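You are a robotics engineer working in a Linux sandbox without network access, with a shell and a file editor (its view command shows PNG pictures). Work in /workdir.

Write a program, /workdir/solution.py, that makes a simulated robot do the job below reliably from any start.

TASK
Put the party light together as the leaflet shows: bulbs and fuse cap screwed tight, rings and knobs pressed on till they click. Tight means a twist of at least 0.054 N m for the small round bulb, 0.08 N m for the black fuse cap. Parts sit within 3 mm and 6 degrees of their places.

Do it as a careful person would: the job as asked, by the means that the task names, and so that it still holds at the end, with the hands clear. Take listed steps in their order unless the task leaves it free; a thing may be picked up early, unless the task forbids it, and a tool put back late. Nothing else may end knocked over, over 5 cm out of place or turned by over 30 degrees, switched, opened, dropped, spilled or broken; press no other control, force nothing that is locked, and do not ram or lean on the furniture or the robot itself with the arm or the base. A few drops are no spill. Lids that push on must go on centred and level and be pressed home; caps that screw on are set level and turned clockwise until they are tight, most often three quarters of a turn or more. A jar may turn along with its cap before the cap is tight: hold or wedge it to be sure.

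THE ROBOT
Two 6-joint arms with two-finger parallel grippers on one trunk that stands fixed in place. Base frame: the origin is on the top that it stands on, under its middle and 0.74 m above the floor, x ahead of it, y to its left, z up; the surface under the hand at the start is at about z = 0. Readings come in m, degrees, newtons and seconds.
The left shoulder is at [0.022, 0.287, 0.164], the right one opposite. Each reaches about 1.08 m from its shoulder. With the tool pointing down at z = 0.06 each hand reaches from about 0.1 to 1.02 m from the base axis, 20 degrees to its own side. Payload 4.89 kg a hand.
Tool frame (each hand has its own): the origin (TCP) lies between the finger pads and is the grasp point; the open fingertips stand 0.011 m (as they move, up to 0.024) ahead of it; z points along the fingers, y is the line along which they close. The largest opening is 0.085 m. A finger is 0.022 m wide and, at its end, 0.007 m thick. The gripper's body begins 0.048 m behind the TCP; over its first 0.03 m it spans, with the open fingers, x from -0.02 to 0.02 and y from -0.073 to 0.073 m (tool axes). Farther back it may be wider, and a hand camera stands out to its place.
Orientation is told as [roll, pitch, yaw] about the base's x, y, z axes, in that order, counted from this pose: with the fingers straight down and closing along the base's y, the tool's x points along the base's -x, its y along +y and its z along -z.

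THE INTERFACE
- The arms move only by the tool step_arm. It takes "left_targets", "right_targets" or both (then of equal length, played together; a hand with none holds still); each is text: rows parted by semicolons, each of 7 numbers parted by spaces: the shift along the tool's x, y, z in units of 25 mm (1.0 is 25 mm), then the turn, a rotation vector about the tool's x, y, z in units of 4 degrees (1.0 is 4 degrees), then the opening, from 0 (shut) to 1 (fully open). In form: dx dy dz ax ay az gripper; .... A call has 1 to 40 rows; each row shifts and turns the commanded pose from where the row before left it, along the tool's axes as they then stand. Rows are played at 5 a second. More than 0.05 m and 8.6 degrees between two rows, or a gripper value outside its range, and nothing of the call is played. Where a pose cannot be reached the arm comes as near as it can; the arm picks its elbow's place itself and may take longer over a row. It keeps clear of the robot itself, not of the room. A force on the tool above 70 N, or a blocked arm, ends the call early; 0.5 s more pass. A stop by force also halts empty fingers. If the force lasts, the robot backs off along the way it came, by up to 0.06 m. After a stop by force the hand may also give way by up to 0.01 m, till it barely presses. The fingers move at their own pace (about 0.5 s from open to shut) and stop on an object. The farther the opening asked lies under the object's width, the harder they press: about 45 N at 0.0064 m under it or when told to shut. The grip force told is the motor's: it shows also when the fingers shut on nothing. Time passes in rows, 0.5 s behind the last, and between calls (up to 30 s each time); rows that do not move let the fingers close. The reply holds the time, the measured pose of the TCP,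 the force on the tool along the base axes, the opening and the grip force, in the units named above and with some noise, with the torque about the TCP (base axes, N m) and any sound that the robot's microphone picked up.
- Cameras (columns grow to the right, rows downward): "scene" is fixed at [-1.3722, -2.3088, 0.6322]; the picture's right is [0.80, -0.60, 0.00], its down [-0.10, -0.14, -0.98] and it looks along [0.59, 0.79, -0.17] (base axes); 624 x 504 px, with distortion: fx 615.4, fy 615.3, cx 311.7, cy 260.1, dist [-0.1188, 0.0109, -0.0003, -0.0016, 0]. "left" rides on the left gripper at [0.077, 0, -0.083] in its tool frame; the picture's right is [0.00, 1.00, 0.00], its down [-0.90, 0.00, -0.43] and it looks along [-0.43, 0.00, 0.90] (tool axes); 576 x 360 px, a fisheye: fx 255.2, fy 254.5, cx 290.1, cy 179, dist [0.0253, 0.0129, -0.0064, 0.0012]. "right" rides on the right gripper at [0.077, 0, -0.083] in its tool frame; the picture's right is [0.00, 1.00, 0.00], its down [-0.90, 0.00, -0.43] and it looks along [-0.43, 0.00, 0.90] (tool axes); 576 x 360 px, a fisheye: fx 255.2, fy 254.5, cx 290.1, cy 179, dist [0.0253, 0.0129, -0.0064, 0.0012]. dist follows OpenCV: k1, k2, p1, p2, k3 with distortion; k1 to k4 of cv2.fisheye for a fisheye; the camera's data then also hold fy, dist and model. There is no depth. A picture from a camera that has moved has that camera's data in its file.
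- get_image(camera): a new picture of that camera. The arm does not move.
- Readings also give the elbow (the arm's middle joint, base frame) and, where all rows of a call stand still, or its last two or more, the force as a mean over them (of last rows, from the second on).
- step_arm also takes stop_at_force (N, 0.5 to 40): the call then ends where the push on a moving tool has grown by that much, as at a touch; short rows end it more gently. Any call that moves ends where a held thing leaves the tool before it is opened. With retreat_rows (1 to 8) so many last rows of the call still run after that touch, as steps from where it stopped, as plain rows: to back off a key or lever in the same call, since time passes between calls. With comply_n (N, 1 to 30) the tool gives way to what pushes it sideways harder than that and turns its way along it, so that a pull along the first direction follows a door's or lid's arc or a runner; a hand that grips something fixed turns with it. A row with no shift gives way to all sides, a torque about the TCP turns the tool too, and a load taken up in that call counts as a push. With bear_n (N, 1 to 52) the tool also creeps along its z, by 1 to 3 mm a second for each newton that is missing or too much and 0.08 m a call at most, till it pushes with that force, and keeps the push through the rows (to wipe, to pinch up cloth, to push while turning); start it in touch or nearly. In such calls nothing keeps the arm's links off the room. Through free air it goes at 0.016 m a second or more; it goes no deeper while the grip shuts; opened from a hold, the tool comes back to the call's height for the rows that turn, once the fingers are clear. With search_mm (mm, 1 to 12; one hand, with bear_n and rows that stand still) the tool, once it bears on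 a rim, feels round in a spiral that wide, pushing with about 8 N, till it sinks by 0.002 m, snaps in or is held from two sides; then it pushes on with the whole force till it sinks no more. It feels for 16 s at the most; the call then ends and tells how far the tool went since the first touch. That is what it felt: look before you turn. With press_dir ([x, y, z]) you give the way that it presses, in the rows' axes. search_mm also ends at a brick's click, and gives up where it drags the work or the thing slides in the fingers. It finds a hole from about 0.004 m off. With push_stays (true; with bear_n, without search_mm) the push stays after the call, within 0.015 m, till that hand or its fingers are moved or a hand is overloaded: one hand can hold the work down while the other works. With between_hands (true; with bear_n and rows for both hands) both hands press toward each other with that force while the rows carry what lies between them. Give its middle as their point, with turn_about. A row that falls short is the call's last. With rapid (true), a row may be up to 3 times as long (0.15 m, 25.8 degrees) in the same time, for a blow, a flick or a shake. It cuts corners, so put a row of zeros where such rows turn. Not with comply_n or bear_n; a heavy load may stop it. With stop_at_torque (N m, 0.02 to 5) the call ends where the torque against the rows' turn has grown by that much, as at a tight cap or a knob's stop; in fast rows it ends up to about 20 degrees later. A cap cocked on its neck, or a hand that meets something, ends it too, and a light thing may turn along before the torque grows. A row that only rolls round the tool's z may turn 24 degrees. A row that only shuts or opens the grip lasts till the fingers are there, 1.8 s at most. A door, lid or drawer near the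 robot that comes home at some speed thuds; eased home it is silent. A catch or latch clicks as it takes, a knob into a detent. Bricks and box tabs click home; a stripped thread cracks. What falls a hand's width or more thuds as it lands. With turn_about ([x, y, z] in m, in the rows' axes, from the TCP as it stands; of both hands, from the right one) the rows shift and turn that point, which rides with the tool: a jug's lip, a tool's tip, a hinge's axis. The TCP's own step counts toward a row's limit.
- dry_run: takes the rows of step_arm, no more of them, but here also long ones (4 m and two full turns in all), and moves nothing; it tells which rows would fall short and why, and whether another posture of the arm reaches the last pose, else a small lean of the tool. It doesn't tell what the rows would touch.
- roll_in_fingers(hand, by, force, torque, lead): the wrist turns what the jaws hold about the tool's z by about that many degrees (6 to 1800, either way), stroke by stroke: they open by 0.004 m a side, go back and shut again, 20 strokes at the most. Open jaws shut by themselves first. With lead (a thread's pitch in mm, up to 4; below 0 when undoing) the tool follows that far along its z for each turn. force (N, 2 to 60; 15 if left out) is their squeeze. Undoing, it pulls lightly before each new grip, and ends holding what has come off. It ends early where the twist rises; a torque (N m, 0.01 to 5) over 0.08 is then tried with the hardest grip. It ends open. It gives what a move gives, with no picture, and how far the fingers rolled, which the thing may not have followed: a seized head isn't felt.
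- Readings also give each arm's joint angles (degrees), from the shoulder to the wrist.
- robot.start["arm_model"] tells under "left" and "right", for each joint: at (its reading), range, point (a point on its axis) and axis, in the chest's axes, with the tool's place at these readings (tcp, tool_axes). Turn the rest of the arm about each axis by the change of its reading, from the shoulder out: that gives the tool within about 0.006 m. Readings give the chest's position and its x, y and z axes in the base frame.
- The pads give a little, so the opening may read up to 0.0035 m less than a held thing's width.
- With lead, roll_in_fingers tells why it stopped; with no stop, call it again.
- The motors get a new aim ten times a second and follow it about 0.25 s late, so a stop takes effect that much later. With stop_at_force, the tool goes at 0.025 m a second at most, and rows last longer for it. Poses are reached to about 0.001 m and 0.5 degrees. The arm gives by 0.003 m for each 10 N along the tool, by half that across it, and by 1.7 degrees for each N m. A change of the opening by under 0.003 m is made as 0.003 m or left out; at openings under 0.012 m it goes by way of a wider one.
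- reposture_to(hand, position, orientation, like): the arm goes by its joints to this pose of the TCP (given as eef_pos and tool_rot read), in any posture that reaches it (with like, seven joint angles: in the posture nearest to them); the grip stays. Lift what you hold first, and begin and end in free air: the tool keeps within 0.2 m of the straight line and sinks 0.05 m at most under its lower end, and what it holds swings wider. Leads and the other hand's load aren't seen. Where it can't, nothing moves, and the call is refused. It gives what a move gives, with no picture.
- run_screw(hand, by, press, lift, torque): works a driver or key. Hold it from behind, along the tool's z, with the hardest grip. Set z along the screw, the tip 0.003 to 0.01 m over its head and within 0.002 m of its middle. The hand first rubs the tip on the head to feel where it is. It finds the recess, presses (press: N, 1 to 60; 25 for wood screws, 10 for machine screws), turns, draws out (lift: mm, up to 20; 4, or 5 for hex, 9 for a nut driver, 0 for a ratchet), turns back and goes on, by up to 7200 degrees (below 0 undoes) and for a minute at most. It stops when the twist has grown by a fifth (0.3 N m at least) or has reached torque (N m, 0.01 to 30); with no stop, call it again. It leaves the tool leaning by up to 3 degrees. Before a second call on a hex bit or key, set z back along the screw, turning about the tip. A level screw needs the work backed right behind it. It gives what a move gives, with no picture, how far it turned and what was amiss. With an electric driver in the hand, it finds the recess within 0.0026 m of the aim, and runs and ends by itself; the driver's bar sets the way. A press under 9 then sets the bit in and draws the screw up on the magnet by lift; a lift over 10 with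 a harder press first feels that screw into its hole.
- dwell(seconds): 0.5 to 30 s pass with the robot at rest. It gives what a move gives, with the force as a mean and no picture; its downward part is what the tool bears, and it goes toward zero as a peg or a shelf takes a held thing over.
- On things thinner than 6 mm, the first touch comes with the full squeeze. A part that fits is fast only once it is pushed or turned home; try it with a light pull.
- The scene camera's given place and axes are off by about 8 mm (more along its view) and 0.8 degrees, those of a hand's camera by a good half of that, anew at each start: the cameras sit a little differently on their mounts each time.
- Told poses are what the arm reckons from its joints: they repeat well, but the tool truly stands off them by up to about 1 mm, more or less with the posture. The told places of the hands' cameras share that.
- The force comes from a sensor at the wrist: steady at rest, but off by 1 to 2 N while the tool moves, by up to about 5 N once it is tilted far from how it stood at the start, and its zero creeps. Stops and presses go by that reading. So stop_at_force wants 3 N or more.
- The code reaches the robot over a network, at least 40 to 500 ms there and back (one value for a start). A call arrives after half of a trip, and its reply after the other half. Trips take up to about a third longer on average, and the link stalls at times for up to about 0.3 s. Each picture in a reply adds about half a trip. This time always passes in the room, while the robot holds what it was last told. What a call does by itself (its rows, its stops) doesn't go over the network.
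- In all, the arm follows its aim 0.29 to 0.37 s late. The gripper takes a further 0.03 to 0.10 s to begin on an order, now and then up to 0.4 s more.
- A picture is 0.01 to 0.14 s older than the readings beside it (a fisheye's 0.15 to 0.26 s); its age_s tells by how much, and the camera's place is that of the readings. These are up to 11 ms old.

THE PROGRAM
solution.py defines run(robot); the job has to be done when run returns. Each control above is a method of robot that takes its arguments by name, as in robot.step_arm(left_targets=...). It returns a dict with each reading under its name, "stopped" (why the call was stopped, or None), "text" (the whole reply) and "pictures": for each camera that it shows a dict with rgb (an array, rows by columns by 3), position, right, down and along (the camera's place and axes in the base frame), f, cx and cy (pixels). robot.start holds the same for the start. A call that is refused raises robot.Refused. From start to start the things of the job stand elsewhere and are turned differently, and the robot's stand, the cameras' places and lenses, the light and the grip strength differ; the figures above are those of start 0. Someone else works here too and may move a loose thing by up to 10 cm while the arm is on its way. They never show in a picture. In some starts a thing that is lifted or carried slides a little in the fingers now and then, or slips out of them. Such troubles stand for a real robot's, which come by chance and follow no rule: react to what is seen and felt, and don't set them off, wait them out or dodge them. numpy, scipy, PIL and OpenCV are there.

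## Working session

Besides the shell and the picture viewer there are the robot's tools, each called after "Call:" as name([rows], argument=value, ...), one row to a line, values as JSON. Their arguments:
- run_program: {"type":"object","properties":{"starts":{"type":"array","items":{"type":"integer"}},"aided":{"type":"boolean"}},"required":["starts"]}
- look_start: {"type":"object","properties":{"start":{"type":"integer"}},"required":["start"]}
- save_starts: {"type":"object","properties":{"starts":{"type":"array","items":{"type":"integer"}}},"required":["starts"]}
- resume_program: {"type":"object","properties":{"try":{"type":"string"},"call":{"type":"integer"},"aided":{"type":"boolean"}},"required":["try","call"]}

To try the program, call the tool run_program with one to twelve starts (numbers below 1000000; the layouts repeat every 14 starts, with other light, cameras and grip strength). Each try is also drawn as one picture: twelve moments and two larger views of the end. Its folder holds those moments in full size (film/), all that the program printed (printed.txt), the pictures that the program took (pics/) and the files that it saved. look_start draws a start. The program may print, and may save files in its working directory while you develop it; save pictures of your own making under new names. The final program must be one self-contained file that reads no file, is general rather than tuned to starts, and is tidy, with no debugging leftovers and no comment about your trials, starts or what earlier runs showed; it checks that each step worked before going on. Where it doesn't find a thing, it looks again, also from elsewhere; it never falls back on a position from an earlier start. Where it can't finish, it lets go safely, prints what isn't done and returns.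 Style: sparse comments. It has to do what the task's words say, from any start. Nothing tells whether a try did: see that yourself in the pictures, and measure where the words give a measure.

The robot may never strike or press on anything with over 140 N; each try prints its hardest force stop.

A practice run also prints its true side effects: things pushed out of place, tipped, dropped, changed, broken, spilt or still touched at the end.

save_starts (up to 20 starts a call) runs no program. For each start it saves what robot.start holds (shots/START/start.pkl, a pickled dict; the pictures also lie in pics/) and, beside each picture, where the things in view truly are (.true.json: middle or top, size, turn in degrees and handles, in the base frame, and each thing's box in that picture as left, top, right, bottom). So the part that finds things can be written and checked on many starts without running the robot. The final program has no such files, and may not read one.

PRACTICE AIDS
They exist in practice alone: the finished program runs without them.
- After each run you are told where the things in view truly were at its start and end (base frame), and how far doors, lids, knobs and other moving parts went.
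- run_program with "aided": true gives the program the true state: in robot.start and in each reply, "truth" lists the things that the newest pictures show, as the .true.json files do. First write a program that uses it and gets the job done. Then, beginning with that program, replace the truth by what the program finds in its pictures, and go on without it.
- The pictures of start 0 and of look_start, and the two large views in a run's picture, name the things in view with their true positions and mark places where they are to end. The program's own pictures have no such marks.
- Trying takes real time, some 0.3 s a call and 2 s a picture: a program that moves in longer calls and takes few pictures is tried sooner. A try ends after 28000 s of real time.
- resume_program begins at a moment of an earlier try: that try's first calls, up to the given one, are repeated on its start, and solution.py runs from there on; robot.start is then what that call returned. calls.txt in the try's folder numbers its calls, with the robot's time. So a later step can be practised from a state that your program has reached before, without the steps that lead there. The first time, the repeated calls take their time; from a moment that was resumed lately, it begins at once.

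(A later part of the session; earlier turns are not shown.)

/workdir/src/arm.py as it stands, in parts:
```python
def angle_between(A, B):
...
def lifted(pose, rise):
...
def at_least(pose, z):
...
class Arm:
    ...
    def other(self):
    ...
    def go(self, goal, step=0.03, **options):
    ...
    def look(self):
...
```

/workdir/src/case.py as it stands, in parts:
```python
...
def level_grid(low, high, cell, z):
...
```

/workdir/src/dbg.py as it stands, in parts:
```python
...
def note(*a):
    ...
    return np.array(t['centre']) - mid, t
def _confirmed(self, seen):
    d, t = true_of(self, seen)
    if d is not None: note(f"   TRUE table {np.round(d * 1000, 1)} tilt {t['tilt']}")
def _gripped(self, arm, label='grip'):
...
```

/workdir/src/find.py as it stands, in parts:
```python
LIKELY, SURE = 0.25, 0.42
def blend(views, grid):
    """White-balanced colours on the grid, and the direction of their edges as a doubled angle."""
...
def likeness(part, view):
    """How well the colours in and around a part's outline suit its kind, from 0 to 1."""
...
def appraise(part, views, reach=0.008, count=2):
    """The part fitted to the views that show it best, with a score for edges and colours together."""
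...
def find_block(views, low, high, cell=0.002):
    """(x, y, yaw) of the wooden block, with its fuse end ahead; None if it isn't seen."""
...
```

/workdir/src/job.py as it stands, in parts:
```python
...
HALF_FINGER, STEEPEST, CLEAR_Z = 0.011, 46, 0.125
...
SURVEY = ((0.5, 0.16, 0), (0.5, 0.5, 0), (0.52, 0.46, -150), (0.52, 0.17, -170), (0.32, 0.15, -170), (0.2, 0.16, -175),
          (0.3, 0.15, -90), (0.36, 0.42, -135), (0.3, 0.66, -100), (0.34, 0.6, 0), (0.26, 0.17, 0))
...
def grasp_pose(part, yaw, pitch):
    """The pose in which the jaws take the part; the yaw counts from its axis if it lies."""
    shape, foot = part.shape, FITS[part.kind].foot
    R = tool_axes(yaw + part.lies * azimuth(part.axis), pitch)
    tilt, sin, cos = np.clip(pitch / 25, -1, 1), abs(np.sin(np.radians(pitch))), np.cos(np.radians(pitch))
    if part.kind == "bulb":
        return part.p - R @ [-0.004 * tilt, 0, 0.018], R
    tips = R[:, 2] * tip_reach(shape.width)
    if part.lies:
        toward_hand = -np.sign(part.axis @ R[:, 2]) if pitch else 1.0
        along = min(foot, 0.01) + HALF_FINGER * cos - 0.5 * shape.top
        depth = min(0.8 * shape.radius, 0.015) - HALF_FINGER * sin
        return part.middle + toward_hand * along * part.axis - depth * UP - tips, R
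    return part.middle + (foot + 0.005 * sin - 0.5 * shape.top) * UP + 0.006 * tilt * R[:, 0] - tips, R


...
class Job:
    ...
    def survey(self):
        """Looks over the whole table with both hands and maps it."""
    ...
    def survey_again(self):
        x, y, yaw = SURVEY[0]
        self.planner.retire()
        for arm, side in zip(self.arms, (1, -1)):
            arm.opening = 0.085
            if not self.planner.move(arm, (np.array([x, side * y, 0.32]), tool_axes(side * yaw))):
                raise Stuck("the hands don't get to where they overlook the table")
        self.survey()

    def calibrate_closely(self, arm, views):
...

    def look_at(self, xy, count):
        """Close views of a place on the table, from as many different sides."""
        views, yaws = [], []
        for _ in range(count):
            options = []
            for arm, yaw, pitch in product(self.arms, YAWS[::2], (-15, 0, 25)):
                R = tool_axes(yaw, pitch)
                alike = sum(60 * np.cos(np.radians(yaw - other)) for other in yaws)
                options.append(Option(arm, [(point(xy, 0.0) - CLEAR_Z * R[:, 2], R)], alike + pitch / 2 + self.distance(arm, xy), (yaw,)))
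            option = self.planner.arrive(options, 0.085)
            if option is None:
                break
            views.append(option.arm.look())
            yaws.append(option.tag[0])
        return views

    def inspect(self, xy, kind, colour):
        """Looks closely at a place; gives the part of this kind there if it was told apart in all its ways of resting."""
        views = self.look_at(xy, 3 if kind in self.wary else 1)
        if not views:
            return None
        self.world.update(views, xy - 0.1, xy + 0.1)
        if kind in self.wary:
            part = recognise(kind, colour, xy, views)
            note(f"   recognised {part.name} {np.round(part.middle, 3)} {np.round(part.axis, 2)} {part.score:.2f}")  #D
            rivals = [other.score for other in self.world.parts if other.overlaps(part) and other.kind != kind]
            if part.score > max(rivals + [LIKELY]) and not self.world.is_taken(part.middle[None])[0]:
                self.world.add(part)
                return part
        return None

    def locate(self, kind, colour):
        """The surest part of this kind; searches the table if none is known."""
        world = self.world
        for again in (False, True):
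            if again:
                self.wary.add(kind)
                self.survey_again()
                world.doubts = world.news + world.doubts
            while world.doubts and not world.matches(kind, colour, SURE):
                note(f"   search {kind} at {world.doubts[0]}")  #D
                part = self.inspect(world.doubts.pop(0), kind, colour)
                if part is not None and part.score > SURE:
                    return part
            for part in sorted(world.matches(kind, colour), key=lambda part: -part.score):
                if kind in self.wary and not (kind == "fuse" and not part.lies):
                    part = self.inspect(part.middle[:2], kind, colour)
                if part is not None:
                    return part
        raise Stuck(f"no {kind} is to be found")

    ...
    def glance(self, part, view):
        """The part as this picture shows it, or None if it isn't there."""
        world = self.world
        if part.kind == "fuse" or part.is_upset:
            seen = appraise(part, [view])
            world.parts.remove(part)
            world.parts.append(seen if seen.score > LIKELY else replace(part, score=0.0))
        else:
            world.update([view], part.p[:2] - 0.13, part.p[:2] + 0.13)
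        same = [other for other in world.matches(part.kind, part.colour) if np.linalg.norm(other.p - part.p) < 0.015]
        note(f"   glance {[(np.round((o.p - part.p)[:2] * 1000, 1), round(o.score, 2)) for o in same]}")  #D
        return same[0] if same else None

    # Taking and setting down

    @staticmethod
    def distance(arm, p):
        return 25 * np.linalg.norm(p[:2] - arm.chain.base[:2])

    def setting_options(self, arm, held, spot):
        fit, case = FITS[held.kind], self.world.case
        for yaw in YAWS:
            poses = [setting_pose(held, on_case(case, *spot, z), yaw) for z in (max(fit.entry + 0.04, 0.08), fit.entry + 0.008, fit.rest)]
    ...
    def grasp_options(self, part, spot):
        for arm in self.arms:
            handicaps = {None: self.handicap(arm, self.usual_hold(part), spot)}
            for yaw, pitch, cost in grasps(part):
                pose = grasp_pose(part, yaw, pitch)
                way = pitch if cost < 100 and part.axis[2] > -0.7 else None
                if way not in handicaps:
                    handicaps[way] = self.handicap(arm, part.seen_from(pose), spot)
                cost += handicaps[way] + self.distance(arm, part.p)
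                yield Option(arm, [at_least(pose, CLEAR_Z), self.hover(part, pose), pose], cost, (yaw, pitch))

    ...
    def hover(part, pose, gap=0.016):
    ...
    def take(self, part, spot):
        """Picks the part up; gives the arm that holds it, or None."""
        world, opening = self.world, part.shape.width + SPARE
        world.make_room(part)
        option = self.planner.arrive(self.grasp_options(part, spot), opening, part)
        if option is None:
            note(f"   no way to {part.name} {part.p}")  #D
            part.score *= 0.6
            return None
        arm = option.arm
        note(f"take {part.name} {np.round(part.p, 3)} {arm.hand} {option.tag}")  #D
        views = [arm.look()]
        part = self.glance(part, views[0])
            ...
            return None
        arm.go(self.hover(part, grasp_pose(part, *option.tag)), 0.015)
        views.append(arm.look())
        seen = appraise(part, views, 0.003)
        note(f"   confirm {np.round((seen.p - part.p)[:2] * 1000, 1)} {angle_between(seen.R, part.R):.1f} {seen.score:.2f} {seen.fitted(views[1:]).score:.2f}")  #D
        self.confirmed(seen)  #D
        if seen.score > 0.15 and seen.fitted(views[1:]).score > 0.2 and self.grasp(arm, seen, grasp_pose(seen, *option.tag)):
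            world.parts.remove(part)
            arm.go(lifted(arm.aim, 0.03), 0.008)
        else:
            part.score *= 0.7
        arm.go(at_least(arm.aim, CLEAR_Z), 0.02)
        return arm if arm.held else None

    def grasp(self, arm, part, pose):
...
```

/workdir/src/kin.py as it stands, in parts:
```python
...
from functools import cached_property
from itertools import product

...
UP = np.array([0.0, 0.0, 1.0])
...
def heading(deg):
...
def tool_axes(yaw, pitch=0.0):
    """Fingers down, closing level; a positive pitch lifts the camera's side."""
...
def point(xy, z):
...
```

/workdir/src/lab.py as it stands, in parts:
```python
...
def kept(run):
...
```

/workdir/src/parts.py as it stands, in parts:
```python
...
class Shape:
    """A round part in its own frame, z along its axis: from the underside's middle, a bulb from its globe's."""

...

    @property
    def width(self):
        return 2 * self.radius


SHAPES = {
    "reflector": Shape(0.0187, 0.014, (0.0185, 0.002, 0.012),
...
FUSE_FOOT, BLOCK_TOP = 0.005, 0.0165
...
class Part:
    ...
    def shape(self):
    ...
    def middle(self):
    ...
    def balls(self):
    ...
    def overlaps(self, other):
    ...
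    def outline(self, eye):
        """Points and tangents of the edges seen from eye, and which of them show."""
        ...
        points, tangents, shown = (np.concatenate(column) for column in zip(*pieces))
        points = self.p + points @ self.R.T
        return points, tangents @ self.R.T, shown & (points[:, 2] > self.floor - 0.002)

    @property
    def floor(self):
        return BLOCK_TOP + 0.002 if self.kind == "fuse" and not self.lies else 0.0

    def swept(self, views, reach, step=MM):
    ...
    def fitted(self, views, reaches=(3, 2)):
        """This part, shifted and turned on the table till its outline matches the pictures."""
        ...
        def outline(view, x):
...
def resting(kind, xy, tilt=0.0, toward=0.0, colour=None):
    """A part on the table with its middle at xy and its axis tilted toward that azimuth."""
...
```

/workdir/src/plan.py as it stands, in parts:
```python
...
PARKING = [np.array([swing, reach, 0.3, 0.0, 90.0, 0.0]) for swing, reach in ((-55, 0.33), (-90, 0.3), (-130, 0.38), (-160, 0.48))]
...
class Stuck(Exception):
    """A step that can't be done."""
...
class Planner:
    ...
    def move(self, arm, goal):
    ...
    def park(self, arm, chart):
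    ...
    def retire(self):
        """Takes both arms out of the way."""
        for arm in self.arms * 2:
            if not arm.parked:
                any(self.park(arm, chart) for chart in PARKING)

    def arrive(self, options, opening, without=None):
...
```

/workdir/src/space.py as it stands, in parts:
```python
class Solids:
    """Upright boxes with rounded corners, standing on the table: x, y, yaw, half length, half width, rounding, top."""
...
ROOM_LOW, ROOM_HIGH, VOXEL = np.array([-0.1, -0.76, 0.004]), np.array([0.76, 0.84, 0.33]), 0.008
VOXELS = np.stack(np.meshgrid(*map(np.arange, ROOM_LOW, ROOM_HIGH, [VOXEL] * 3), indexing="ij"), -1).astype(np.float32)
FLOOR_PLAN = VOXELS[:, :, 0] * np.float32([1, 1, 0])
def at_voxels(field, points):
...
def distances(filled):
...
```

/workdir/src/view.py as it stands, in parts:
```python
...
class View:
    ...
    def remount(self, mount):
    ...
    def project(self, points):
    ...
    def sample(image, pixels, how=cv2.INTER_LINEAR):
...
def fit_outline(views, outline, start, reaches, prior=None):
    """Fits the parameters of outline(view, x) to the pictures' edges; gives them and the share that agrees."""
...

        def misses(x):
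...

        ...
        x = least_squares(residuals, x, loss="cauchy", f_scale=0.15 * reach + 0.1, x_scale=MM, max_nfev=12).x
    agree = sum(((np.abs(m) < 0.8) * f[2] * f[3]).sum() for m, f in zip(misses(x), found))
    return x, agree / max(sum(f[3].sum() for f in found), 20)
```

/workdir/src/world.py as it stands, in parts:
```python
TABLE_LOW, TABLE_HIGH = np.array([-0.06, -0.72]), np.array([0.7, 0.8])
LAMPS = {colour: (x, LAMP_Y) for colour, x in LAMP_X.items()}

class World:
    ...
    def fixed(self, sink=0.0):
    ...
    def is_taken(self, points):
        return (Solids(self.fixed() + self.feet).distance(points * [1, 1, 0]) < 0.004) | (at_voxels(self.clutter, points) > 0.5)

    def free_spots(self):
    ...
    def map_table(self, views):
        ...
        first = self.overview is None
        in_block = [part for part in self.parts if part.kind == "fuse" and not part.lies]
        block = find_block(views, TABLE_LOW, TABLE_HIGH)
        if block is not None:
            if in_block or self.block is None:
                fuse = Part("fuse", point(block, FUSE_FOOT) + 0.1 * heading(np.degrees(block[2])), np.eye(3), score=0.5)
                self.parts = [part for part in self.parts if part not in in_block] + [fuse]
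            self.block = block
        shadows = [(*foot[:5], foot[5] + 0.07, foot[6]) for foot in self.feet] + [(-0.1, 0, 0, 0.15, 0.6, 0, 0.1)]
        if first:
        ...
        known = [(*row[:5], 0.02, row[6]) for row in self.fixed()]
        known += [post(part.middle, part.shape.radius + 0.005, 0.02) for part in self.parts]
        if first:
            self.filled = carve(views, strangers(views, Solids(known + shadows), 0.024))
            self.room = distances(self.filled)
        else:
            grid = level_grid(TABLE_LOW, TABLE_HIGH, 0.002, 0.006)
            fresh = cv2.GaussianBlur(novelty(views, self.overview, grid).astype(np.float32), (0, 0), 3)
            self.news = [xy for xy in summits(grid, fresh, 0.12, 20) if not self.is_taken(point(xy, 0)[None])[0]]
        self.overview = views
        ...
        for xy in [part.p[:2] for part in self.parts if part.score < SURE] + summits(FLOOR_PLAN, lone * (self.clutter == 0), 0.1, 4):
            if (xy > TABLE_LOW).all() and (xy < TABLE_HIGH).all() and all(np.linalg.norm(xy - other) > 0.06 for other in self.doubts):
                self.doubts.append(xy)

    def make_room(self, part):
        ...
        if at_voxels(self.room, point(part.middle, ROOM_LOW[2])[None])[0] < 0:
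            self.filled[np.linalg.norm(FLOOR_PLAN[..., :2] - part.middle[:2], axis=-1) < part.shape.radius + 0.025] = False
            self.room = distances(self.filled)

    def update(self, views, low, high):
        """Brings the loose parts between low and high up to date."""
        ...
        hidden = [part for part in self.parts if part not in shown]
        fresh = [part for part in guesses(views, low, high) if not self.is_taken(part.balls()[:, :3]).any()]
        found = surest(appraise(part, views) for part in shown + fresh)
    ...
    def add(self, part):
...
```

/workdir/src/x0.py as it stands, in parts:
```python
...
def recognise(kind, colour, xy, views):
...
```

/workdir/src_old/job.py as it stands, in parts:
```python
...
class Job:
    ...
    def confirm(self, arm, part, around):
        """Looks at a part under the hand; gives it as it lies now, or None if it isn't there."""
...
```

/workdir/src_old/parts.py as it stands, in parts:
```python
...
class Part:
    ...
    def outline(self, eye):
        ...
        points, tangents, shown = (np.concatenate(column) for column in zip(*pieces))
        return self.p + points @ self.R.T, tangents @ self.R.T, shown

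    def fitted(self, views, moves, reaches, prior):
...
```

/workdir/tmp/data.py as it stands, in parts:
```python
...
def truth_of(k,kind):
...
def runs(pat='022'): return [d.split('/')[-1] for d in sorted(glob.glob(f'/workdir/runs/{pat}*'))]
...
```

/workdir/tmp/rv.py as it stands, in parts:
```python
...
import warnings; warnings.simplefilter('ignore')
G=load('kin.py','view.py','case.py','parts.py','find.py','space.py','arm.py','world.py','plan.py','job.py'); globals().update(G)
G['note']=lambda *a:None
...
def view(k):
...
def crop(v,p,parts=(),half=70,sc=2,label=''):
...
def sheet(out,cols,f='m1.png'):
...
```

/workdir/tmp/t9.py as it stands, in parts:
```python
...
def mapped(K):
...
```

```bash
cd /workdir/tmp; python3 rec.py 027_start13 520; grep -h -B6 -E "leant|blocked|force on the tool (was|rose|exce)|stops so far: 1" ../runs/027_start1{29,34,35}/notes.txt | grep -v "^--" | cut -c1-200 | awk 'NR<=0'; for s in 29 34 35; do grep -n -m2 -B4 -E "leant|blocked|stops so far: 1" ../runs/027_start1$s/notes.txt | cut -c1-260; done
```

```text
# 027_start132
== reflector red t=134.4 call 59 take reflector [0.069 0.305 0.] left (-90, 40) DROP pitch 95 at [0.15 -0.089 0.13] SURV4 rec [0.6 0.3 0.] t0 yaw -34.0 R[0.073 -0.046 0.007] 1. 0.54 take reflector [0.073 -0.046 0.] right (120, 0) seat (75,) down 0.0
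== dome red t=340.2 call 142 take red dome [0.357 0.407 0.] left (30, 0) DROP pitch 50 at [0.31 0.43 0.13] SURV4 rec [-0.4 0.1 0.] t0 yaw -60.0 R[0.295 0.372 0.026] 1. 0.66 take red dome [0.295 0.372 0.] left (-75, 12) seat (45,) down -0.0
== ring red t=518.5 call 222 take ring [0.447 0.082 0.] left (15, 0) DROP pitch 55 at [0.31 0.43 0.13] SURV2 rec [0.7 0.5 0.5] t0 yaw 166.0 R[0.285 0.387 0.006] 1. 0.72 take ring [0.285 0.387 0.] left (-60, 12) seat (45,) down 0.4
== fuse None t=702.8 call 311 take fuse [0.244 -0.279 0.005] left (-30, 0) DROP pitch 85 at [0.312 0.43 0.132] SURV4 rec [0.1 -0.1 -0.1] t90 yaw 0.0 R[0.312 0.375 0.003] 0. 0.68 take fuse [0.312 0.359 0.003] left (0, 58) seat (45,) down 2.0
== cap None t=884.3 call 392 take cap [0.102 -0.202 0.] left (45, 0) DROP pitch 70 at [0.31 0.43 0.129] SURV6 r R[0.319 0.531 0.012] -1. 0.77 take cap [0.319 0.531 0.023] left (105, -30) r SURV4 R[0.27 0.558 0.012] -1. 0.82 take cap [0.27 0.558 0.023] left (120, 60) lay a-0. t-0.87 R[0.167 -0.09 0.012] 0. 0.83 take cap [0.162 -0.08 0.012] left (0, 58) seat (45,) down 1.9 rolled 1096.0 T z 44.8
== knob None t=1365.9 call 566 take knob [0.574 -0.27 0.] right (0, -15) DROP pitch 85 at [0.45 -0.451 0.13] SURV3 rec [-76.5 190. 0.2] t0 yaw 124.0 r R[0.076 -0.125 0.009] 1. 0.67 take knob [0.076 -0.125 0.] right (105, 0) seat (-30,) down 0.3
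# 027_start134
== reflector red t=116.7 call 56 take reflector [0.398 0.306 0.] left (0, 0) DROP pitch 95 at [0.25 0.591 0.13] SURV1 rec [-0.3 -0.8 0.] t180 yaw 77.0 R[0.25 0.462 0.007] -1. 0.61 take reflector [0.25 0.462 0.014] left (45, 60) lay a-0. t-0.87 rec [-0.6 -0.6 0.3] t90 yaw -152.0 R[0.293 0.493 0.019] 0. 0.41 take reflector [0.296 0.486 0.019] left (180, 15) lay a-0. t-0.97 rec [0.2 -0.7 0.3] t90 yaw -150.0 R[0.295 0.493 0.019] 0. 0.45 take reflector [0.298 0.487 0.019] left (0, -15) lay a-0. t-0.97 rec [0.5 -0.4 0.3]
== dome red t=536.7 call 262 take red dome [0.399 0.475 0.] left (120, 0) DROP pitch 50 at [0.31 0.591 0.13] SURV6 rec [-153. -290. 1.8] t0 yaw 98.0 r r rec [0. 0.5 0.] t0 yaw 98.0 r r r r r r r r r r r rec [17. -2. 1.8] t0 yaw 98.0 r r r r rec [11. 1. 1.8] t0 yaw -148.0 r r r r r r r R[0.65 -0.44 0.026] 1. 0.65 take red dome [0.65 -0.44 0.] right (45, -15) rec [-232.7 424.9 1.8] t0 yaw -166.0 r SURV2 rec [-230.6 429.9 1.8] t0 yaw -166.0 r r R[0.678 -0.434 0.026] 1. 0.26 rec [-174.2 555.3 1.8] t0 yaw -166.0 r r r r
== ring red t=2530.9 call 900 take ring [0.425 -0.521 0.] right (-30, 0) DROP pitch 95 at [0.49 -0.45 0.13] STUCK the hands don't get to where they overlook the table
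== fuse None t=2570.6 call 918 take fuse [0.183 -0.446 0.005] right (0, 33) glance [] SURV3 take fuse [0.184 -0.446 0.005] right (0, 33) DROP pitch 0 at [0.369 0.39 0.13] STUCK the hands don't get to where they overlook the table
== cap None t=2677.9 call 974 take cap [0.441 -0.162 0.] right (30, 0) DROP pitch 85 at [0.43 -0.15 0.13] SURV2 R[0.417 -0.082 0.012] 0. 0.84 take cap [0.411 -0.072 0.012] right (0, 47) seat (0,) down 1.2 rolled 1050.0 None z 44.5 rolled 9.0 T z 44.7
== knob None t=2932.6 call 1062 take knob [0.455 -0.38 0.] right (-45, 0) DROP pitch 95 at [0.45 -0.37 0.13] SURV3 R[0.505 -0.383 0.012] 0. 0.38 take knob [0.511 -0.39 0.012] right (0, 52) seat (-150,) down 9.0 felt 0.6
# 027_start135
== reflector red t=137.4 call 58 take reflector [0.427 0.46 0.] left (30, 0) DROP pitch 85 at [0.41 0.49 0.13] SURV2 R[0.4 0.499 0.007] -1. 0.54 take reflector [0.4 0.499 0.014] left (-60, -30) lay a-0. t-0.5 rec [-0.4 0.5 0.3] t90 yaw -180.0 R[0.152 -0.05 0.019] 0. 0.46 take reflector [0.153 -0.057 0.019] right (0, 58) seat (60,) down 0.2
== dome red t=392.7 call 161 take red dome [0.422 0.6 0.] left (45, 0) DROP pitch 50 at [0.351 -0.45 0.131] [181 step] the left wrist leant on something, up to 60 N | heard: thud STUCK the hands don't get to where they overlook the table
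== ring red t=468.1 call 184 take ring [0.584 -0.135 0.] right (15, 0) DROP pitch 55 at [0.35 -0.449 0.13] SURV16 rec [-186.5 93. -13.6] t20 yaw 1.0 r rec [-0.2 1.8 9.5] t20 yaw 1.0 R[0.181 -0.316 0.006] 1. 0.33 take ring [0.181 -0.316 0.] left (-150, 0) seat (45,) down 4.2 felt -4.4
== fuse None t=721.4 call 284 take fuse [0.216 -0.309 0.005] left (-15, 0) DROP pitch 0 at [0.23 0.59 0.13] STUCK the hands don't get to where they overlook the table
== cap None t=783.3 call 305 take cap [0.434 -0.005 0.] right (15, 0) DROP pitch 55 at [0.25 -0.45 0.129] SURV4 R[0.26 -0.439 0.012] 0. 0.69 take cap [0.249 -0.438 0.012] right (0, 47) seat (60,) down 2.4 rolled 1060.0 None z 44.4 rolled 9.0 T z 44.0
== knob None t=1050.8 call 394 take knob [0.565 -0.227 0.] right (0, 0) take knob [0.153 0.038 0.] right (60, 0) DROP pitch 85 at [0.249 -0.45 0.13] SURV4 r R[0.533 -0.173 0.009] 1. 0.74 take knob [0.533 -0.173 0.] right (0, 0) seat (-45,) down 8.7 felt 0.0
455-   recognised red dome [ 0.65  -0.391  0.026] [0. 0. 1.] 0.61
456-take red dome [ 0.65  -0.391  0.   ] right (30, 0)
457-   pic 166 take
458-   glance [(array([ 1. , -2.1]), np.float64(0.27))]
459:   [400 step] stops so far: 1, the hardest at 70 N | stopped in row 5 (right hand): the force on the tool passed its limit at 70 N (the readings are from after the stop); the commanded pose is now the measured one
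460-   pic 167 take
461-   confirm [ 0.4 -1.4] 0.0 0.20 0.19
462-   TRUE table [-226.   709.2    0. ] tilt 0
463:   [402 step] stops so far: 1, the hardest at 70 N
599-   glance [(array([3.3, 1.2]), np.float64(0.59))]
600-   pic 203 take
601-   confirm [ 0.4 -0.4] 0.0 0.44 0.36
602-   TRUE table [-220.   453.4    0. ] tilt 0
603:   [501 step] stops so far: 1, the hardest at 102 N | stopped in row 2 (right hand): the force on the tool passed its limit at 102 N (the readings are from after the stop); the commanded pose is now the measured one
604:   [502 step] stops so far: 1, the hardest at 102 N | stopped in row 3 (right hand): the force on the tool changed by as much as was asked; the commanded pose now lies on the row's line, as far along as the tool got
97-   pic 74 _gripped
98-   TRUE grip [ 0.5  0.5 -0. ] tilt 0
99-   DROP pitch 50 at [ 0.351 -0.45   0.131]
100-   LOST 0.0568 at [ 0.3514 -0.4495  0.1306]
101:   [181 step] the left wrist leant on something, up to 60 N | heard: thud
```

```bash
cd /workdir/tmp; cat > t10.py <<'EOF'
from t9 import *
out=[]
for r in runs(sys.argv[1]):
    K=kept(r); job,V=mapped(K); W=job.world
    col=np.clip(blend(V,level_grid(ROOM_LOW[:2],ROOM_HIGH[:2],VOXEL/2,0.0))[0]*190,0,255).astype(np.uint8)[...,::-1]
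    h=cv2.resize(W.filled.sum(-1).astype(np.float32)*VOXEL,col.shape[1::-1],interpolation=cv2.INTER_NEAREST)
    im=col.copy(); cm=cv2.applyColorMap((h/0.33*255).clip(0,255).astype(np.uint8),cv2.COLORMAP_JET); im[h>0]=(0.55*cm+0.45*col)[h>0]
    im=np.ascontiguousarray(im[::-1,::-1]); cv2.putText(im,r,(2,210),0,0.4,(0,255,255)); out.append(im)
    lab,n=ndimage.label(W.filled)
    print(r,[(tuple(np.round(VOXELS[lab==i].mean(0)[:2].astype(float),2).tolist()),round(float((lab==i).sum()*VOXEL**3*1000),2),round(float(VOXELS[lab==i][:,2].max()),2)) for i in range(1,n+1)])
    del K,V
sheet(out,3)
EOF
python3 t10.py 027; sed -n 100,106p ../runs/027_start135/notes.txt | cut -c1-300; grep -h -B4 "STUCK the hands" ../runs/027_start12[89]/notes.txt | cut -c1-250 | head -24
```

```text
027_start127 [((0.63, 0.63), 31.37, 0.32), ((0.6, 0.09), 20.92, 0.32), ((0.64, 0.22), 0.0, 0.1), ((0.66, 0.02), 0.0, 0.08), ((0.74, -0.45), 0.06, 0.04)]
027_start128 [((0.64, 0.08), 54.84, 0.32), ((0.6, -0.59), 0.22, 0.07), ((0.58, -0.56), 0.0, 0.07)]
027_start129 [((0.63, 0.21), 54.75, 0.32), ((0.6, -0.48), 0.23, 0.08), ((0.71, -0.26), 0.0, 0.07)]
027_start132 [((0.64, 0.38), 68.74, 0.32), ((0.6, -0.39), 0.2, 0.08), ((0.74, -0.43), 0.06, 0.04)]
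027_start134 [((0.64, 0.15), 59.73, 0.32)]
027_start135 [((0.63, 0.41), 60.79, 0.32), ((0.6, -0.39), 0.2, 0.07), ((0.66, -0.52), 0.02, 0.0)]
   LOST 0.0568 at [ 0.3514 -0.4495  0.1306]
   [181 step] the left wrist leant on something, up to 60 N | heard: thud
   STUCK the hands don't get to where they overlook the table
== ring red t=468.1 call 184
take ring [ 0.584 -0.135  0.   ] right (15, 0)
   pic 75 take
   glance [(array([-3.9,  1.6]), np.float64(0.75))]
   TRUE grip [-0.4 -0.4 -0.7] tilt 0
   DROP pitch 55 at [0.309 0.59  0.128]
   [597 step] heard: thud
   LOST 0.0695 at [0.3092 0.5899 0.1281]
   STUCK the hands don't get to where they overlook the table
--
   TRUE grip [ 0.  -0.5 -0. ] tilt 1
   DROP pitch 0 at [0.17  0.25  0.131]
   [619 step] heard: thud
   LOST 0.016 at [0.1697 0.25   0.1307]
   STUCK the hands don't get to where they overlook the table
--
   pic 360 _gripped
   DROP pitch 70 at [0.171 0.251 0.13 ]
   [899 step] heard: thud
   LOST 0.0352 at [0.1713 0.2509 0.1301]
   STUCK the hands don't get to where they overlook the table
--
   [992 step] stops so far: 1, the hardest at 70 N
   [993 step] stops so far: 1, the hardest at 70 N
   [994 step] stops so far: 1, the hardest at 70 N
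   [995 step] stops so far: 1, the hardest at 70 N
   STUCK the hands don't get to where they overlook the table
```

View /workdir/tmp/m1.png

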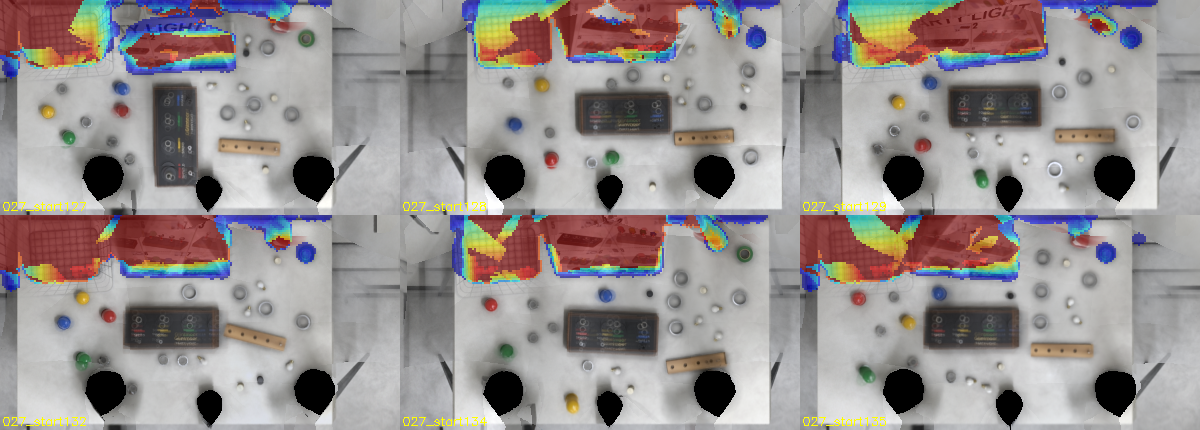

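```bash
cd /workdir/tmp; cat > t11.py <<'EOF'
from t9 import *
for r in runs(sys.argv[1]):
    K=kept(r)[:45]; job,V=mapped(K); W=job.world
    out=[]
    for p in W.parts:
        pts=np.array([point(p.middle,z) for z in (0.08,0.1,0.12)])
        n=sum(v.sample(v.bare,v.project(pts),cv2.INTER_NEAREST).astype(int) for v in V)
        if n.max()<4 or p.p[0]>0.6: out.append(f"{p.name}({p.p[0]:.2f},{p.p[1]:.2f}){p.score:.2f}{n}")
    print(r,*out,flush=True)
EOF
python3 t11.py '02[27]'
```

```text
022_start112 red dome(0.01,0.20)0.80[3 3 3] ring(0.04,-0.30)0.67[1 1 0] bulb(0.16,-0.32)0.59[1 0 0] cap(0.31,0.18)0.35[0 2 3] ring(0.06,0.02)0.35[0 0 0]
022_start113 fuse(0.16,-0.26)0.50[1 3 3] cap(0.54,-0.15)0.84[1 3 3] knob(0.08,-0.22)0.81[0 2 2] ring(0.56,-0.23)0.75[2 2 1] bulb(0.60,-0.15)0.69[2 2 1] reflector(0.12,0.31)0.52[0 0 0] cap(0.04,0.20)0.44[3 3 3]
022_start114 ring(0.45,-0.10)0.76[3 2 1] green dome(0.13,-0.01)0.60[2 2 2] reflector(0.11,0.08)0.53[2 2 2]
022_start115 fuse(0.22,-0.40)0.50[3 3 3] knob(0.13,-0.28)0.91[3 2 1] red dome(0.18,0.34)0.87[1 2 3] bulb(0.01,-0.21)0.70[3 3 3] ring(0.06,0.02)0.34[0 0 0]
022_start117 knob(0.14,-0.31)0.90[2 1 0] ring(0.09,0.08)0.72[2 2 2] reflector(0.15,0.32)0.51[2 2 0] bulb(0.09,-0.00)0.32[3 2 0] cap(0.06,0.00)0.31[0 0 0]
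022_start119 reflector(0.19,0.40)0.63[3 3 3] reflector(0.45,0.37)0.49[3 2 3] cap(0.25,0.11)0.27[1 2 3] cap(0.70,0.66)0.25[2 2 2]
022_start124 bulb(0.09,-0.29)0.77[2 2 1] reflector(0.08,0.30)0.65[0 0 0]
022_start125 blue dome(0.41,0.37)0.97[3 3 2] reflector(0.39,0.45)0.63[3 3 3] ring(0.06,0.01)0.32[0 0 0] red dome(0.65,-0.30)0.30[0 0 0]
027_start127 fuse(0.16,-0.26)0.50[2 3 3] cap(0.54,-0.15)0.83[1 2 2] knob(0.08,-0.22)0.79[2 3 2] ring(0.56,-0.23)0.70[3 2 1] reflector(0.12,0.32)0.66[1 0 0] bulb(0.60,-0.16)0.65[2 2 1] cap(0.04,0.20)0.38[3 3 3] reflector(-0.04,-0.42)0.33[0 0 0] red dome(0.65,-0.30)0.28[0 0 0] ring(-0.04,-0.48)0.25[1 1 0]
027_start128 ring(0.45,-0.10)0.81[3 2 1] green dome(0.13,-0.01)0.61[2 2 3] reflector(0.11,0.08)0.48[2 2 2]
027_start129 knob(0.13,-0.28)0.88[3 2 1] red dome(0.18,0.34)0.87[1 2 3] bulb(0.01,-0.21)0.58[3 2 3] ring(0.06,0.02)0.37[0 0 0]
027_start132 bulb(0.15,-0.32)0.80[1 0 0] reflector(0.07,0.30)0.61[1 0 0] reflector(0.18,0.42)0.61[0 0 0] ring(0.06,0.01)0.41[0 0 0] ring(-0.04,-0.48)0.26[1 1 1] reflector(0.54,0.41)0.26[1 1 2]
027_start134 fuse(0.18,-0.45)0.50[3 3 3] knob(0.06,-0.09)0.88[3 3 3] bulb(0.14,-0.04)0.69[3 3 3]
027_start135 bulb(0.07,0.09)0.65[3 2 2] reflector(0.17,0.38)0.56[2 1 1] reflector(0.11,0.23)0.54[3 3 3] red dome(0.65,-0.30)0.26[0 0 0]
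```

```bash
cd /workdir/runs; f() { grep -A$3 -m1 -F "$2" 027_start$1/notes.txt | grep -v '^      ' | cut -c1-170 | tr -s ' ' | tr '\n' ';'; echo; echo; }; f 129 "take fuse [0.308" 8; f 134 "take fuse [ 0.183" 4; f 132 "take cap [0.319" 9; grep -A9 -m1 -E "take cap \[ 0.489 -0.43 " 027_start128/notes.txt | grep -v '^      ' | cut -c1-170 | tr -s ' ' | tr '\n' ';'; echo; grep -B16 -m1 "recognised reflector \[0.226" 027_start128/notes.txt | cut -c1-120; cd ../tmp; cat > t12.py <<'EOF'
from data import *
out=[]
K=kept('027_start134')
k=next(k for k in K if k['step'] and k['step'][0]=='fuse'); p=[Part(*q) for q in k['parts'] if q[0]=='fuse'][0]; v=view(k); s=appraise(p,[v]); out.append(crop(v,p.middle,[p,s],45,3,f'{s.score:.2f}'))
K=kept('027_start128')
ks=[k for k in K if k['step'] and k['step'][0]=='reflector' and k['stage']=='look_at'][-3:]; V=[view(k) for k in ks]
p=appraise(resting('reflector',(0.226,0.237)),V,0.003,3)
for v in V: out.append(crop(v,p.middle,[p],45,3,f'{p.fitted([v]).score:.2f} {likeness(p,v):.2f}'))
sheet(out,4)
EOF
python3 t12.py
```

```text
take fuse [0.308 0.587 0.003] left (180, 0); pic 321 take; glance [(array([ 0.7, -0.5]), np.float64(0.62))]; [787 step] stops so far: 1, the hardest at 70 N; pic 322 take; confirm [-0.1 0.2] 1.0 0.68 0.67; TRUE table [ 0.5 -0.3 -0.1] tilt 90; [789 step] stops so far: 1, the hardest at 70 N; [790 step] stops so far: 1, the hardest at 70 N;

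take fuse [ 0.183 -0.446 0.005] right (0, 33); pic 380 take; glance []; [921 step] stops so far: 1, the hardest at 102 N; [922 step] stops so far: 1, the hardest at 102 N;

take cap [0.319 0.531 0.023] left (105, -30); pic 201 take; glance [(array([0.3, 0.1]), np.float64(0.85))]; pic 202 take; confirm [-0. -0.] 0.0 0.29 0.03; pic 203 look_at; pic 204 look_at; pic 205 look_at;

take cap [ 0.489 -0.43 0.023] right (-60, -30); pic 305 take; glance [(array([ 0. , -0.2]), np.float64(0.82))]; pic 306 take; confirm [ 0.2 -0.5] 0.0 0.71 0.74; grip 0.0285 27.9; pic 307 look_at; pic 308 look_at; pic 309 look_at;
   glance [(array([ 0.7, -0. ]), np.float64(0.48))]
   pic 64 take
   confirm [-0. -0.] 0.0 0.15 0.01
   TRUE table [78.5 17.8  0. ] tilt 0
   pic 65 look_at
   pic 66 look_at
   pic 67 look_at
      reflector tilt 0 to 0 [0.2262 0.236  0.007 ] 0.29 56.8
      reflector tilt 180 to 0 [0.2328 0.24   0.007 ] 0.26 7.4
      reflector tilt 90 to 20 [0.2262 0.2378 0.0187] 0.21 -14.8
      reflector tilt 90 to -6 [0.2279 0.2347 0.0187] 0.19 -14.8
      reflector tilt 90 to 15 [0.2264 0.2382 0.0187] 0.22 -13.3
      reflector tilt 90 to 15 [0.2263 0.2381 0.0187] 0.21 -13.5
      reflector tilt 90 to 30 [0.2278 0.2343 0.0187] 0.19 -23.6
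      reflector tilt 90 to -159 [0.2308 0.2405 0.0187] 0.19 -20.0
   TRUE rec [-0.2  1.   0. ] tilt 0 yaw 55.0
   recognised reflector [0.226 0.236 0.007] [0. 0. 1.] 0.29
```

View /workdir/tmp/m1.png

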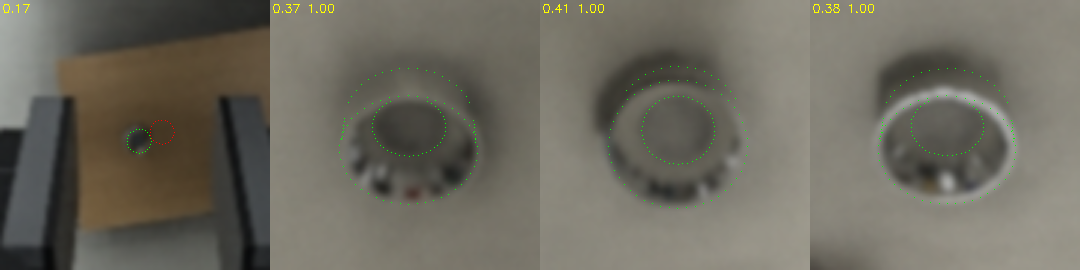

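```bash
cd /workdir && python3 - <<'EOF'
def sub(f,*pairs):
    s=open('src/'+f).read()
    for a,b in pairs:
        assert a in s,(f,a)
        s=s.replace(a,b)
    open('src/'+f,'w').write(s)
sub('view.py',('''    agree = sum(((np.abs(m) < 0.8) * f[2] * f[3]).sum() for m, f in zip(misses(x), found))
''','''    leeway = [max(0.8, 0.0007 * v.focal[0] / np.linalg.norm(outline(v, x)[0].mean(0) - v.p)) for v in views]
    agree = sum(((np.abs(m) < most) * f[2] * f[3]).sum() for m, f, most in zip(misses(x), found, leeway))
'''))
sub('parts.py',('''    @property
    def height(self):''','''    @property
    def in_block(self):
        return self.kind == "fuse" and not self.lies

    @property
    def height(self):'''),
('''        points = self.p + points @ self.R.T
        return points, tangents @ self.R.T, shown & (points[:, 2] > self.floor - 0.002)

    @property
    def floor(self):
        return BLOCK_TOP + 0.002 if self.kind == "fuse" and not self.lies else 0.0
''','''        return self.p + points @ self.R.T, tangents @ self.R.T, shown
'''))
sub('world.py',('''        return (Solids(self.fixed() + self.feet).distance(points * [1, 1, 0]) < 0.004) | (at_voxels(self.clutter, points) > 0.5)
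''','''        """Whether any of these places belongs to the robot or to a big thing."""
        points = np.atleast_2d(points)[:, :3] * [1, 1, 0]
        taken = (Solids(self.fixed() + self.feet).distance(points) < 0.004) | (at_voxels(self.clutter, points) > 0.5)
        return taken.any() or (self.room is not None and at_voxels(self.room, points + TALL * UP).min() < 0.005)
'''),
('LAMPS = {','TALL = 0.11\nLAMPS = {'),
('''        in_block = [part for part in self.parts if part.kind == "fuse" and not part.lies]
        block = find_block(views, TABLE_LOW, TABLE_HIGH)
        if block is not None:
            if in_block or self.block is None:
                fuse = Part("fuse", point(block, FUSE_FOOT) + 0.1 * heading(np.degrees(block[2])), np.eye(3), score=0.5)
                self.parts = [part for part in self.parts if part not in in_block] + [fuse]
            self.block = block
''','''        self.place_block(find_block(views, TABLE_LOW, TABLE_HIGH))
'''),
('''0.005, 0.02) for part in self.parts]''','''0.005, 0.02) for part in self.parts if part.score > SURE]'''),
('''            self.room = distances(self.filled)
        else:''','''            self.room = distances(self.filled)
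            self.parts = [part for part in self.parts if part.in_block or not self.is_taken(part.middle)]
        else:'''),
('not self.is_taken(point(xy, 0)[None])[0]]','not self.is_taken(point(xy, 0))]'),
('not self.is_taken(part.balls()[:, :3]).any()]','not self.is_taken(part.balls())]'),
('''            if (xy > TABLE_LOW).all() and (xy < TABLE_HIGH).all() and all(np.linalg.norm(xy - other) > 0.06 for other in self.doubts):
                self.doubts.append(xy)
''','''            on_table = (xy > TABLE_LOW).all() and (xy < TABLE_HIGH).all() and not self.is_taken(point(xy, 0))
            if on_table and all(np.linalg.norm(xy - other) > 0.06 for other in self.doubts):
                self.doubts.append(xy)

    def place_block(self, block):
        """Takes over a new sighting of the block; the fuse goes with it as long as it hasn't been taken out."""
        if block is None:
            return
        if self.block is None or any(part.in_block for part in self.parts):
            fuse = Part("fuse", point(block, FUSE_FOOT) + 0.1 * heading(np.degrees(block[2])), np.eye(3), score=0.5)
            self.parts = [part for part in self.parts if not part.in_block] + [fuse]
        self.block = block

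    def sight_block(self, views):
        """Corrects the block's pose by close pictures; False if they don't show it."""
        block, agreement = fit_outline(views, block_outline, self.block, (5, 3, 2), np.array([0.005, 0.005, 0.03]))
        note(f"   block {np.round((block - self.block) * 1000, 1)} {agreement:.2f}")  #D
        if agreement < 0.45:
            block = find_block(views[-1:], self.block[:2] - 0.26, self.block[:2] + 0.26)
        self.place_block(block)
        return block is not None
'''),
('''            self.filled[np.linalg.norm(FLOOR_PLAN[..., :2] - part.middle[:2], axis=-1) < part.shape.radius + 0.025] = False
''','''            near = np.linalg.norm(VOXELS[..., :2] - part.middle[:2], axis=-1) < part.shape.radius + 0.025
            self.filled[near & (VOXELS[..., 2] < TALL)] = False
'''))
sub('plan.py',('''        for arm in self.arms * 2:
            if not arm.parked:
                any(self.park(arm, chart) for chart in PARKING)
''','''        for raised, arm in product((False, False, True), self.arms):
            if raised and not arm.parked:
                arm.go(at_least(arm.aim, 0.3), 0.02, stop_at_force=15)
            if not arm.parked:
                any(self.park(arm, chart) for chart in PARKING)
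'''))
sub('job.py',('''        x, y, yaw = SURVEY[0]
        self.planner.retire()
        for arm, side in zip(self.arms, (1, -1)):
            arm.opening = 0.085
            if not self.planner.move(arm, (np.array([x, side * y, 0.32]), tool_axes(side * yaw))):
                raise Stuck("the hands don't get to where they overlook the table")
        self.survey()
''','''        self.planner.retire()
        for arm in self.arms:
            arm.opening = 0.085
            if not arm.parked:
                raise Stuck(f"the {arm.hand} arm doesn't get clear of the table")
        self.survey()
'''),
('''    return part.middle + (foot + 0.005 * sin - 0.5 * shape.top) * UP + 0.006 * tilt * R[:, 0] - tips, R
''','''    aside = 0.006 * abs(tilt)
    if part.is_upset:
        aside = min(aside, max((shape.radius - 0.002) / cos - HALF_FINGER, 0.0))
    return part.middle + (foot + (HALF_FINGER - aside) * sin - 0.5 * shape.top) * UP + np.sign(pitch) * aside * R[:, 0] - tips, R
'''),
('''    def look_at(self, xy, count):
        """Close views of a place on the table, from as many different sides."""
        views, yaws = [], []
        for _ in range(count):
''','''    def looks_at(self, xy):
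        """Close views of a place on the table, each from another side."""
        yaws = []
        while True:
'''),
('''                break
            views.append(option.arm.look())
            yaws.append(option.tag[0])
        return views
''','''                return
            yaws.append(option.tag[0])
            yield option.arm.look()
'''),
('''        views = self.look_at(xy, 3 if kind in self.wary else 1)
        if not views:
            return None
        self.world.update(views, xy - 0.1, xy + 0.1)
        if kind in self.wary:
            part = recognise(kind, colour, xy, views)
            note(f"   recognised {part.name} {np.round(part.middle, 3)} {np.round(part.axis, 2)} {part.score:.2f}")  #D
            rivals = [other.score for other in self.world.parts if other.overlaps(part) and other.kind != kind]
            if part.score > max(rivals + [LIKELY]) and not self.world.is_taken(part.middle[None])[0]:
                self.world.add(part)
                return part
        return None
''','''        world, looks = self.world, self.looks_at(xy)
        views = list(islice(looks, 1))
        if views:
            world.update(views, xy - 0.1, xy + 0.1)
        if not views or kind not in self.wary or recognise(kind, colour, xy, views).score < 0.15:
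            return None
        part = recognise(kind, colour, xy, views + list(islice(looks, 2)))
        note(f"   recognised {part.name} {np.round(part.middle, 3)} {np.round(part.axis, 2)} {part.score:.2f}")  #D
        rivals = [other.score for other in world.parts if other.overlaps(part) and other.name != part.name]
        if part.score < max(rivals + [LIKELY]) or world.is_taken(part.middle):
            return None
        world.add(part)
        return part
'''),
('''not (kind == "fuse" and not part.lies)''','''not part.in_block'''),
('''        if part.kind == "fuse" or part.is_upset:
            seen''','''        if part.in_block:
            if not world.sight_block([view]):
                part.score = 0.0
        elif part.is_upset:
            seen'''),
('''    # Taking and setting down
''','''    def confirm(self, part, views):
        """The part fitted to two close pictures, or None if the later one doesn't show it."""
        if part.in_block:
            return self.glance(part, views[-1])
        seen = appraise(part, views, 0.003)
        note(f"   confirm {np.round((seen.p - part.p)[:2] * 1000, 1)} {angle_between(seen.R, part.R):.1f} {seen.score:.2f} {seen.fitted(views[1:]).score:.2f}")  #D
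        if seen.score < 0.15 or seen.fitted(views[-1:]).score < 0.2:
            part.score *= 0.7
            return None
        self.world.parts[self.world.parts.index(part)] = seen
        return seen

    # Taking and setting down
'''),
('''                cost += handicaps[way] + self.distance(arm, part.p)
''','''                cost += min(handicaps[way], handicaps[None] + (50 if part.is_upset else 150)) + self.distance(arm, part.p)
'''),
('''        arm.go(self.hover(part, grasp_pose(part, *option.tag)), 0.015)
        views.append(arm.look())
        seen = appraise(part, views, 0.003)
        note(f"   confirm {np.round((seen.p - part.p)[:2] * 1000, 1)} {angle_between(seen.R, part.R):.1f} {seen.score:.2f} {seen.fitted(views[1:]).score:.2f}")  #D
        self.confirmed(seen)  #D
        if seen.score > 0.15 and seen.fitted(views[1:]).score > 0.2 and self.grasp(arm, seen, grasp_pose(seen, *option.tag)):
            world.parts.remove(part)
            arm.go(lifted(arm.aim, 0.03), 0.008)
        else:
            part.score *= 0.7
''','''        arm.go(self.hover(part, grasp_pose(part, *option.tag)), 0.005, stop_at_force=10)
        part = self.confirm(part, views + [arm.look()])
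        self.confirmed(part)  #D
        if part is not None and self.grasp(arm, part, grasp_pose(part, *option.tag)):
            world.parts.remove(part)
            arm.go(lifted(arm.aim, 0.03), 0.008)
        elif part is not None:
            part.score *= 0.7
'''))
sub('kin.py',('import product','import islice, product'))
sub('dbg.py',("def _confirmed(self, seen):\n","def _confirmed(self, seen):\n    if seen is None: return\n"))
EOF
cat > tmp/t13.py <<'EOF'
from t9 import *
G['note']=lambda *a:print(*a,end='')
for r in runs('02[267]'):
    K=kept(r)
    ks=[k for k in K if k['step'] and k['step'][0]=='fuse' and k['stage'] in('take','glance','confirm')][:2]
    if not ks: continue
    V=[view(k) for k in K[:22]]
    for v,k in zip(V,K): v.remount(next(q['mount'] for q in K[22:] if q['hand']==k['hand']))
    W=Job(types.SimpleNamespace(start=st)).world; W.place_block(find_block(V,TABLE_LOW,TABLE_HIGH))
    T=[t for k in ks for t in truth_of(k,'fuse')]
    print(r,end=' ')
    if T: print(np.round((W.parts[0].p-T[0]['centre'])[:2]*1000,1),end='')
    for k in ks:
        W.sight_block([view(k)])
        if T: print(' err',np.round((W.parts[0].p-T[0]['centre'])[:2]*1000,1),end='')
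    print()
EOF
cd tmp; python3 t13.py | tr -s ' '; grep -A22 "^## 789 " ../runs/027_start129/log.txt | grep -E "^##|left_eef|left_wrist|stopped" | cut -c1-200;  grep -A22 "^## 790 " ../runs/027_start129/log.txt | grep -E "^##|left_eef|left_wrist|stopped" | cut -c1-200
```

```text
022_start113 [ 0.2 -0.8] block [ -1. -0.7 -14.7] 0.52 err [-2.3 -1.4] block [ 0.2 -0.2 1.7] 0.61 err [-1.9 -1.6]
022_start114 [ 0.2 -0.5] block [-0.2 0.5 -0.7] 0.68 err [-0. -0.1] block [ 0.2 -0.1 -1.6] 0.70 err [ 0. -0.2]
022_start115 [-0.5 -1.7] block [-0.2 1.3 -4.8] 0.64 err [-1.1 -0.3] block [ 0.6 -0.2 -0.2] 0.70 err [-0.6 -0.5]
022_start117 [-0.4 -0.3] block [-0.2 0.7 -5.2] 0.57 err [-1.2 0.4] block [0.1 0. 2.3] 0.57 err [-0.9 0.4]
022_start119 [-0.2 1.1] block [-0.3 -2.9 -0.3] 0.39 err [-0.2 1.1] block [-0.1 -3.1 -1.4] 0.45 err [-0.2 1.1]
026_start126 [-0.2 1.2] block [-0.1 -1.2 4.4] 0.67 err [ 0.1 -0. ] block [-0.2 0.2 0.9] 0.68 err [-0. 0.1]
026_start130 [-1.3 -0.6] block [0.9 0.1 0.1] 0.74 err [-0.4 -0.5] block [-0.1 -0.2 -0.3] 0.70 err [-0.6 -0.7]
027_start127 [ 1.4 -0.4] block [-0.8 -1.2 -1.4] 0.69 err [ 0.4 -1.5] block [ 0.2 -0. 2.1] 0.65 err [ 0.8 -1.5]
027_start128 [ 0.3 -0.2] block [-0.2 -0.1 -3.8] 0.46 err [-0.2 -0.3] block [-0.2 -0.1 1.8] 0.59 err [-0.2 -0.4]
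027_start129 [0.2 0.3] block [ 0.6 -0.1 -4.7] 0.54 err [0.3 0.3] block [0.3 0.3 1.9] 0.62 err [0.8 0.5]
027_start132 [-0.4 -0.1] block [ 0.2 -0.2 0. ] 0.70 err [-0.2 -0.3] block [0.3 0. 1.3] 0.65 err [ 0.2 -0.3]
027_start134 [0.4 0.1] block [-0.1 -0.3 -3.1] 0.50 err [-0.1 -0.3] block [ 0.3 -0.1 0.2] 0.51 err [ 0.3 -0.3]
027_start135 [-0.5 -0.9] block [-0.3 0.4 -1.5] 0.72 err [-0.9 -0.5] block [-0. -0.1 0.4] 0.72 err [-0.9 -0.6]
## 789 step_arm {'left_targets': '7294;0.00000 0.00000 0.00000 0.00000 0.00000 0.00000 0.27294'}
left_eef_pos: [0.2984, 0.5688, 0.0386]
left_wrist_force: [-1.3, -1.3, -0.4]
## 790 step_arm {'left_targets': '7294;0.00000 0.00000 0.00000 0.00000 0.00000 0.00000 0.27294', 'stop_at_force': 6}
left_eef_pos: [0.2987, 0.5689, 0.0252]
left_wrist_force: [-1.5, -1.9, 0.3]
```

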